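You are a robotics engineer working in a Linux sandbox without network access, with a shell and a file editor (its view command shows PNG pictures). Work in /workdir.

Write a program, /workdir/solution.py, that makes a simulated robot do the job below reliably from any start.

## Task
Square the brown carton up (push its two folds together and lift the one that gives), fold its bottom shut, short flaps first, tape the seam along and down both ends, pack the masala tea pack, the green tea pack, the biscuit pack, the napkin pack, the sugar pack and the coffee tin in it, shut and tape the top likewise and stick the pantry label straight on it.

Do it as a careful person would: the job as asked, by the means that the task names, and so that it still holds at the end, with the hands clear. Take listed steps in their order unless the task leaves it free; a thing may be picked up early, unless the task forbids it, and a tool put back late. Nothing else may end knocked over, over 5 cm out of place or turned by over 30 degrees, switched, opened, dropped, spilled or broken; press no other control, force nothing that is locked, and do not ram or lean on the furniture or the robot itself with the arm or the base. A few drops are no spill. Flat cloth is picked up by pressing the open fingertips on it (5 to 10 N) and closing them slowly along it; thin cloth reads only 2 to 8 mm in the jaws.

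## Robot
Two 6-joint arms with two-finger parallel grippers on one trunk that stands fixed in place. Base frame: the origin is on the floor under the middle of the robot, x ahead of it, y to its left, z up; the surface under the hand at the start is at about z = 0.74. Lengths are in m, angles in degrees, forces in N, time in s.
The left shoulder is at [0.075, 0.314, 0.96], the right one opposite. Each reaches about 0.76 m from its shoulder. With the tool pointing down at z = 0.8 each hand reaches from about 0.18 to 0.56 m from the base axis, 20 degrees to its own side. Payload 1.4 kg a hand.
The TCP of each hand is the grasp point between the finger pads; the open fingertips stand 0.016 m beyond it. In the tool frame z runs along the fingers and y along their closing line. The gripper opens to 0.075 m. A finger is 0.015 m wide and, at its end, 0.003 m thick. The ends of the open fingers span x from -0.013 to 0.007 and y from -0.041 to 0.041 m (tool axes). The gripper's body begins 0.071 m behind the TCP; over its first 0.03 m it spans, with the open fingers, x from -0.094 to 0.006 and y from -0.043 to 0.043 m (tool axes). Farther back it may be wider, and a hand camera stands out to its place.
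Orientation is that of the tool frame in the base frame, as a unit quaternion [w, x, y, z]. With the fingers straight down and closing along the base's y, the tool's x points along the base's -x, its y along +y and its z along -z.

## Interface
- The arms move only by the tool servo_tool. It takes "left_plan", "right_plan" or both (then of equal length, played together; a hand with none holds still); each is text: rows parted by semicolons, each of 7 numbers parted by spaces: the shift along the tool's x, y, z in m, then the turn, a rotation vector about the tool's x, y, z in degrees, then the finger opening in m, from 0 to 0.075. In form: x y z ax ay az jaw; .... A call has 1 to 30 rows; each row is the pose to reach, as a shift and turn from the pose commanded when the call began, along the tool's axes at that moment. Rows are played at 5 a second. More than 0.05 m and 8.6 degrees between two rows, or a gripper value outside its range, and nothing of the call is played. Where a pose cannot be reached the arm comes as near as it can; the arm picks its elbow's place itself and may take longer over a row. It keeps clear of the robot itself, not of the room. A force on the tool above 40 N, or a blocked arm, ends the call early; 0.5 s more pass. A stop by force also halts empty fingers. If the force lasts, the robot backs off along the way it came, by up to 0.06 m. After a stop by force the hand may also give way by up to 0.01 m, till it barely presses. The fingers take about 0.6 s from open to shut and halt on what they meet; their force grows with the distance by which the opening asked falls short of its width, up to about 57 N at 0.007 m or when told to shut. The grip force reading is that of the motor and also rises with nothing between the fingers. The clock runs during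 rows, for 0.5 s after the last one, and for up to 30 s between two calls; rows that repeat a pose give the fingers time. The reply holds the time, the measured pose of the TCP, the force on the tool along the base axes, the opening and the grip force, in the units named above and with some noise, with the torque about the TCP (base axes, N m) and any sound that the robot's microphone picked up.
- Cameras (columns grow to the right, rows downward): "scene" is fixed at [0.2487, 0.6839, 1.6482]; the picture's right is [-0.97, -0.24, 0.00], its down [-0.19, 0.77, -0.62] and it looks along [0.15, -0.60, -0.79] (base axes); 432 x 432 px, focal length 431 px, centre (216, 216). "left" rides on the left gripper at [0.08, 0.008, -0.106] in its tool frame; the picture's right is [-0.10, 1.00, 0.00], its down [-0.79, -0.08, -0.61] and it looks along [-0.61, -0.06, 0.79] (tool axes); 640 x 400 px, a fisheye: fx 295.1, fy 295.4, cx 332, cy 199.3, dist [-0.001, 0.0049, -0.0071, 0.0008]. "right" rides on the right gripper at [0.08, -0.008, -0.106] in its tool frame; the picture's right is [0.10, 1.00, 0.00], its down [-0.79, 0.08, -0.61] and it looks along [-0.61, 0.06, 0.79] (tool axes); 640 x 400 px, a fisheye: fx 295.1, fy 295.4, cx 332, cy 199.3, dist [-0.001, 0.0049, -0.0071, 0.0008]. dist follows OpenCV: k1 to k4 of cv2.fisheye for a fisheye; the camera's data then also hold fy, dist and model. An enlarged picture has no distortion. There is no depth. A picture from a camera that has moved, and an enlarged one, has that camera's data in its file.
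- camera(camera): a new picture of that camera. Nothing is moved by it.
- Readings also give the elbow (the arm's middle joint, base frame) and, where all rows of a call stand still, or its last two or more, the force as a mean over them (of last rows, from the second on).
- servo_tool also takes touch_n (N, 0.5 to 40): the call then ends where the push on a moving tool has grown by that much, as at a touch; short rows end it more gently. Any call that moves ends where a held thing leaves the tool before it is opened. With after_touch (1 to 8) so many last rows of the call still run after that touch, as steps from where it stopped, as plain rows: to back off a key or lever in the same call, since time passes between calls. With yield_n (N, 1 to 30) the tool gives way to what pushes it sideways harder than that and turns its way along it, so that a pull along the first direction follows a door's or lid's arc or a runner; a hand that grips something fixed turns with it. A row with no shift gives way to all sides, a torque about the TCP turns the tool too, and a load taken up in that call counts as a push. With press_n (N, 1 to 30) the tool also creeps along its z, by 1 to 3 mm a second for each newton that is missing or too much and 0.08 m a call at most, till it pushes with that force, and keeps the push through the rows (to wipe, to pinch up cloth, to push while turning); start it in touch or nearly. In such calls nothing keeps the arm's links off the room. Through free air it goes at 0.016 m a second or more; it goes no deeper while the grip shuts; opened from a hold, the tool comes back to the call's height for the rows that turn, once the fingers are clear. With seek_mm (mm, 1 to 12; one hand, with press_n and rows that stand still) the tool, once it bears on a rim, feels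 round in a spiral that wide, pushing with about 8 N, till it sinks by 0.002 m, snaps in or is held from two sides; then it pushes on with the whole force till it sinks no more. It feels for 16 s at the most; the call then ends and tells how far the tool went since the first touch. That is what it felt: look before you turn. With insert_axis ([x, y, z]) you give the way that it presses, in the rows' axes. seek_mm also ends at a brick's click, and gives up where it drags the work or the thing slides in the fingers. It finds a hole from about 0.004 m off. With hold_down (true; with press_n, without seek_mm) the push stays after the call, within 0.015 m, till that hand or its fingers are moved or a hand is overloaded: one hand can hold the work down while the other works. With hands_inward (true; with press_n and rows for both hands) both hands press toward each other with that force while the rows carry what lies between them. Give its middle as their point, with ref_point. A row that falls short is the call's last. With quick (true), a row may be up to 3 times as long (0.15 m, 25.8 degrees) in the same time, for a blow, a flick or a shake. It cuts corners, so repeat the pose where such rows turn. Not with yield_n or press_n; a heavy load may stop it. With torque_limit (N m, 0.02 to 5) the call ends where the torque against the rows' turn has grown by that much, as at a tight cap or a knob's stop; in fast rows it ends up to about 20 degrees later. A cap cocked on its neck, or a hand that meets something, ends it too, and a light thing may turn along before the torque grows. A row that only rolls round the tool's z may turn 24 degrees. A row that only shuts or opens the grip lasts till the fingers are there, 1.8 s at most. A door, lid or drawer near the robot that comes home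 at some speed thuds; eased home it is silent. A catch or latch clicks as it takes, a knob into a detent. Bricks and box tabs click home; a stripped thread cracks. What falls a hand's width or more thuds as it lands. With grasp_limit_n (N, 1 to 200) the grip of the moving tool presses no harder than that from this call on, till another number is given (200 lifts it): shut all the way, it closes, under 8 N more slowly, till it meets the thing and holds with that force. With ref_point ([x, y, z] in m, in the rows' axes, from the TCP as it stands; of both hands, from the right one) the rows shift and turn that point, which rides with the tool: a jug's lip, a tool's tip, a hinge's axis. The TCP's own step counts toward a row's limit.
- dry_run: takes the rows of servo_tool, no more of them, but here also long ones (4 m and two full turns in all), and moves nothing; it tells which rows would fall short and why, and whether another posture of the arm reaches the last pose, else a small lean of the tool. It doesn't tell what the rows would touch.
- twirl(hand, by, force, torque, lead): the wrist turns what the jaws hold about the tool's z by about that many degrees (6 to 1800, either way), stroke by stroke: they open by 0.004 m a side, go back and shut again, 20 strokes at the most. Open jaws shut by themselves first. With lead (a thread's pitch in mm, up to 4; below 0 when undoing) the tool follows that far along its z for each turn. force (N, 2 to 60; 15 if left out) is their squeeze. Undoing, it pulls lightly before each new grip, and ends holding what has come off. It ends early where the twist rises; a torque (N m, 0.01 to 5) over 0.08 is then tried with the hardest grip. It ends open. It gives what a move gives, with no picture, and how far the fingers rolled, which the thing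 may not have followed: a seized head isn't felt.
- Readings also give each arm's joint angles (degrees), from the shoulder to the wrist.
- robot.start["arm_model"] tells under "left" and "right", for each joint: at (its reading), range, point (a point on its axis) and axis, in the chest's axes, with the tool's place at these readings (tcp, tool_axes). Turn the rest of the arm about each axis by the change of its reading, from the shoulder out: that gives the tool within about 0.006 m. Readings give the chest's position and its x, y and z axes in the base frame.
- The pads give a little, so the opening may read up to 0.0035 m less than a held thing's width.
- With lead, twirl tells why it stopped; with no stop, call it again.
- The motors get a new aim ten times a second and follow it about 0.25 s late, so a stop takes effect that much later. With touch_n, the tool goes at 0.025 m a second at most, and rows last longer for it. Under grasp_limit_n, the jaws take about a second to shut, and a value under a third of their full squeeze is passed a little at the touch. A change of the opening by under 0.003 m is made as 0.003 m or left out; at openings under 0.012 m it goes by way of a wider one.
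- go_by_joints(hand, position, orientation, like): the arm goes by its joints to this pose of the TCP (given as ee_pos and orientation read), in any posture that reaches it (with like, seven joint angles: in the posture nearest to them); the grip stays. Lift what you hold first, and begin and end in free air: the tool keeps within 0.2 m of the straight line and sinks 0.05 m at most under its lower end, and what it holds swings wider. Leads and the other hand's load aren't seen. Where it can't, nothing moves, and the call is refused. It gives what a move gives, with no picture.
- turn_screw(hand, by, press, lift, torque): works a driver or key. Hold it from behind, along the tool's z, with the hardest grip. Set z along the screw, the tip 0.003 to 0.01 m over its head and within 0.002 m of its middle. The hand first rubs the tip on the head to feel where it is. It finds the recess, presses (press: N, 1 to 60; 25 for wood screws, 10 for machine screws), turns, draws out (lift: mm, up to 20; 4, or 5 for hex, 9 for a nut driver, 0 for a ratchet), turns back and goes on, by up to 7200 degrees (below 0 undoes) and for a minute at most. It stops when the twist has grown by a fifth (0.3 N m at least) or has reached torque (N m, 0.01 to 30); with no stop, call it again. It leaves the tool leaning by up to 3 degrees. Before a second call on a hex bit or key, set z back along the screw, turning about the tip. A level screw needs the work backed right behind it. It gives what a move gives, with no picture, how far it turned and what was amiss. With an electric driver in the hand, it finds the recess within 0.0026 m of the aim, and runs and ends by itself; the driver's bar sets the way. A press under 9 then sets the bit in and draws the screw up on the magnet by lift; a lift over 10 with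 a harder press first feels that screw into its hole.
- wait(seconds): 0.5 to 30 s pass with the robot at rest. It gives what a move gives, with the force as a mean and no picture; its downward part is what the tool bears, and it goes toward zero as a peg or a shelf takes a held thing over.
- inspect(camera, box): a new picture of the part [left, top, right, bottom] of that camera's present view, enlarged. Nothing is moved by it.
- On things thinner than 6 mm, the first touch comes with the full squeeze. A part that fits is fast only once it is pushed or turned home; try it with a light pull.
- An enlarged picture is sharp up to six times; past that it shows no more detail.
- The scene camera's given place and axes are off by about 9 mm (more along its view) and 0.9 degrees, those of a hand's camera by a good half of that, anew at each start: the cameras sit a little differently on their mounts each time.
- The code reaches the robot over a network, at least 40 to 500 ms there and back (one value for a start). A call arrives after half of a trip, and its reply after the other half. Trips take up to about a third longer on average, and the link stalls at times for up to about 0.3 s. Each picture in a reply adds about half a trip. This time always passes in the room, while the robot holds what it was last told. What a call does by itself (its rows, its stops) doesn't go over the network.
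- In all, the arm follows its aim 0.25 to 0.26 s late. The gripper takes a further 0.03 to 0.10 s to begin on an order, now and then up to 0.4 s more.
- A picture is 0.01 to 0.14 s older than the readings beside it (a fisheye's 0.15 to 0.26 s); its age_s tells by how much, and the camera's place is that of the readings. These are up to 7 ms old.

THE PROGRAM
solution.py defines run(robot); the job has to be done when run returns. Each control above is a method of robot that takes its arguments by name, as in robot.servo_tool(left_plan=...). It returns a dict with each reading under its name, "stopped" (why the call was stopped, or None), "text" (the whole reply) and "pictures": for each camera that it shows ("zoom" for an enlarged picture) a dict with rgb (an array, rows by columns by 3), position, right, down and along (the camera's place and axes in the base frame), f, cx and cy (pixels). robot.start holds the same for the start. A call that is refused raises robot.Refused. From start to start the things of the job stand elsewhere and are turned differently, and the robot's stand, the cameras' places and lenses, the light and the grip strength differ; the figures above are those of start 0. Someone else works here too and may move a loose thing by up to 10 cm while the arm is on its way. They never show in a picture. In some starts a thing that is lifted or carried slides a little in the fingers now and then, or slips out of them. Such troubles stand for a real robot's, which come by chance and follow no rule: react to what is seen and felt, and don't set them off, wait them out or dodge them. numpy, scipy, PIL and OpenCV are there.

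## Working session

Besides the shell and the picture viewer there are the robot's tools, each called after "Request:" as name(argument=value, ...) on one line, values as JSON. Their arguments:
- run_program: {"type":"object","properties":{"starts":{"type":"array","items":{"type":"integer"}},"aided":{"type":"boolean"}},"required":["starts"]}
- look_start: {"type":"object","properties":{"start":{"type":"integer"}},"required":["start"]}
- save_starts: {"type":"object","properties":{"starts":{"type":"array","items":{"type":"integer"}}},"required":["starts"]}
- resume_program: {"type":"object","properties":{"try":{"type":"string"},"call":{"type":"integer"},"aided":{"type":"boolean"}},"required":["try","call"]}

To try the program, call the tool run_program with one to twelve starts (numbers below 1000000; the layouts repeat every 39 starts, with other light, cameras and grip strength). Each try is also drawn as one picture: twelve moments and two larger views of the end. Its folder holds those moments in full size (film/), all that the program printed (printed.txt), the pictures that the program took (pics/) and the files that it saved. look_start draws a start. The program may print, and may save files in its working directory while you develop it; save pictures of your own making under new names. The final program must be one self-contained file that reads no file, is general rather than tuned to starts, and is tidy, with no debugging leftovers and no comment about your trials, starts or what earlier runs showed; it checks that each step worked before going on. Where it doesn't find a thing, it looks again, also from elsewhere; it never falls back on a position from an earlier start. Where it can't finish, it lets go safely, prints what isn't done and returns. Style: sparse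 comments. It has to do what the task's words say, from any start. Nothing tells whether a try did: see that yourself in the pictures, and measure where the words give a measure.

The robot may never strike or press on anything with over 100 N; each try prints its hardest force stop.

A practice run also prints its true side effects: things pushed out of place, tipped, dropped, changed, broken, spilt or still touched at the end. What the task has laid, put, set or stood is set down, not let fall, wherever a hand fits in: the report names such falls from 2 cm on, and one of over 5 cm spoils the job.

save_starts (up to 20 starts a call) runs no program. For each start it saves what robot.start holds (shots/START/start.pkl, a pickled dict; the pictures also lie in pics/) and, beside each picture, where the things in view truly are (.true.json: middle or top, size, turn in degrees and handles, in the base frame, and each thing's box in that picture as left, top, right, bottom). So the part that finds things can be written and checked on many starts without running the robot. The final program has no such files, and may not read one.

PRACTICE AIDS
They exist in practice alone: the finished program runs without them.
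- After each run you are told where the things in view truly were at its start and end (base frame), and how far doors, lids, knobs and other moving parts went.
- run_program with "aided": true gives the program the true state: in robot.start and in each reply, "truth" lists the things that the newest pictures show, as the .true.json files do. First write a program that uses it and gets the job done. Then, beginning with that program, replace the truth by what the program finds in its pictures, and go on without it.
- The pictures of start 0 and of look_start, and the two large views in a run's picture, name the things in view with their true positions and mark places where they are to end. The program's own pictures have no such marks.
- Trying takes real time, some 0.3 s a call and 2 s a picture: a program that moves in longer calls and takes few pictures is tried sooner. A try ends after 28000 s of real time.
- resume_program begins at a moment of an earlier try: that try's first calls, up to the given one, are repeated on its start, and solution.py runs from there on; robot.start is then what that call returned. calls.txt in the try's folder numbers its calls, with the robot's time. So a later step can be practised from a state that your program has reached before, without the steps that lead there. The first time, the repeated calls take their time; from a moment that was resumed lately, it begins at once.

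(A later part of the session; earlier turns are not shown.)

View /tmp/m.png

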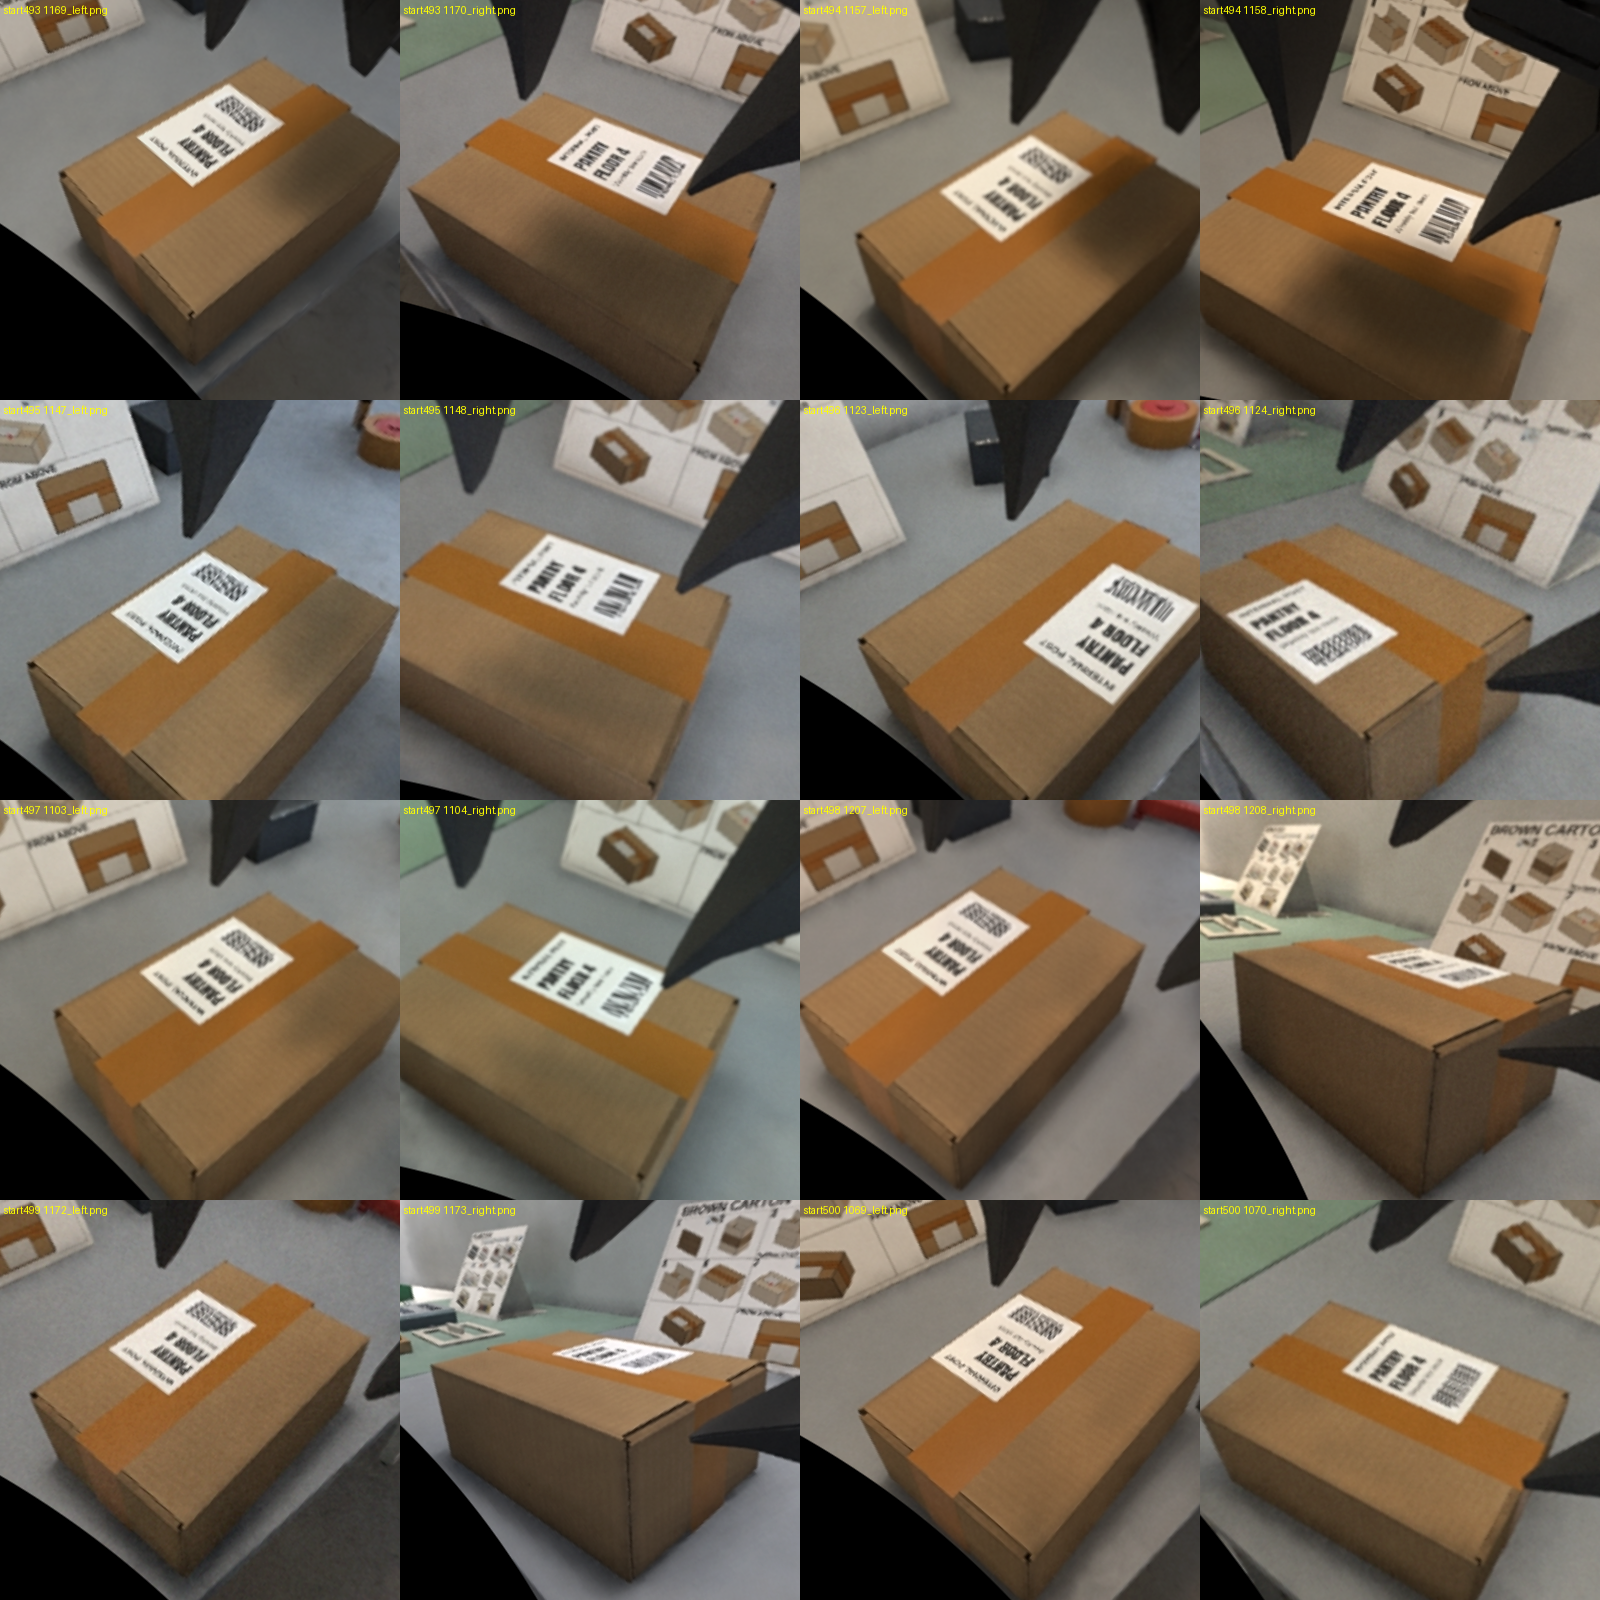

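View /tmp/over.png

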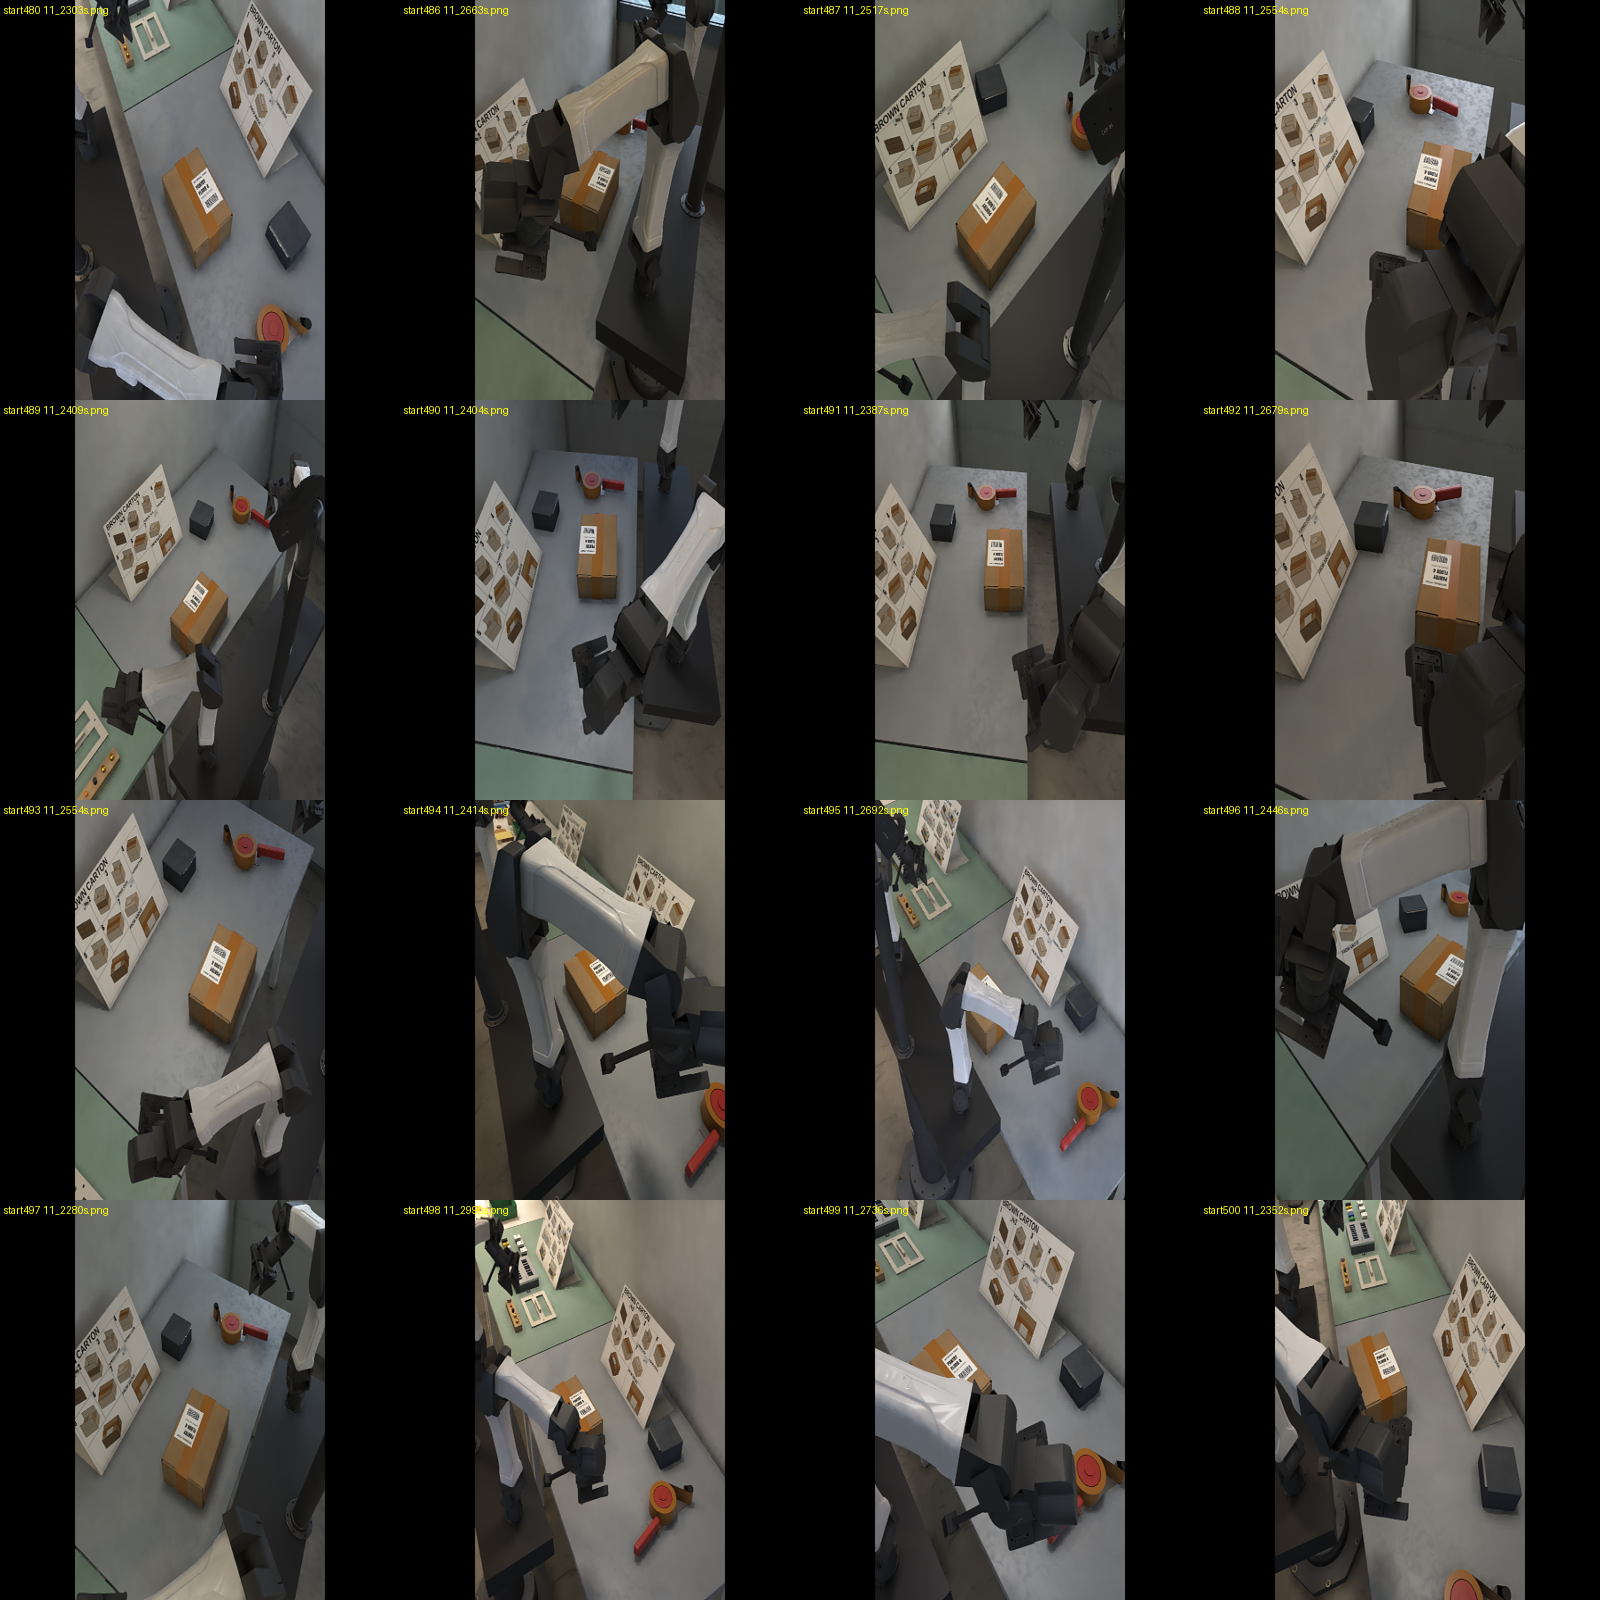

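```bash
cd /workdir && for r in runs/1[0-3][0-9]_*; do if [ ! -f $r/log.txt ]; then echo "$(basename $r) calls=$(wc -l < $r/calls.txt) :: $(tail -1 $r/printed.txt | cut -c1-110)"; fi; done | grep -v "is packed, taped" ; echo; for r in runs/1[0-3][0-9]_*; do [ ! -f $r/log.txt ] && basename $r | cut -d_ -f1; done | uniq -c | tr '\n' ';'; echo
```

```text
100_start0 calls=3 :: 
104_start39 calls= :: 
104_start48 calls= :: 
104_start51 calls=73 :: 
104_start52 calls= :: 
115_start195 calls=308 :: Stopped: matmul: Input operand 0 does not have enough dimensions (has 0, gufunc core with signature (n?,k),(k,
122_start405 calls=693 :: Stopped: the green tea pack could not be packed. Not done: pack the goods, fold the short top flaps, fold the 
122_start427 calls=1057 :: Stopped: the biscuit pack could not be packed. Not done: pack the goods, fold the short top flaps, fold the lo
125_start445 calls=797 :: Stopped: the biscuit pack is out of reach. Not done: pack the goods, fold the short top flaps, fold the long t
128_start466 calls=1596 :: Stopped: the napkin pack was lost. Not done: pack the goods, fold the short top flaps, fold the long top flaps
134_start480 calls=60 :: Stopped: the carton was not found. Not done: make room, square the carton up, stand it on end, fold the short 

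      1 100;      4 104;      8 115;      8 122;      8 124;      8 125;      8 127;      8 128;      8 133;      8 134;      8 135;      8 136;
65:run 136 (v6): 493-500 all ran to endbash: runs/104_start39/calls.txt: No such file or directory
bash: runs/104_start48/calls.txt: No such file or directory
bash: runs/104_start52/calls.txt: No such file or directory
```

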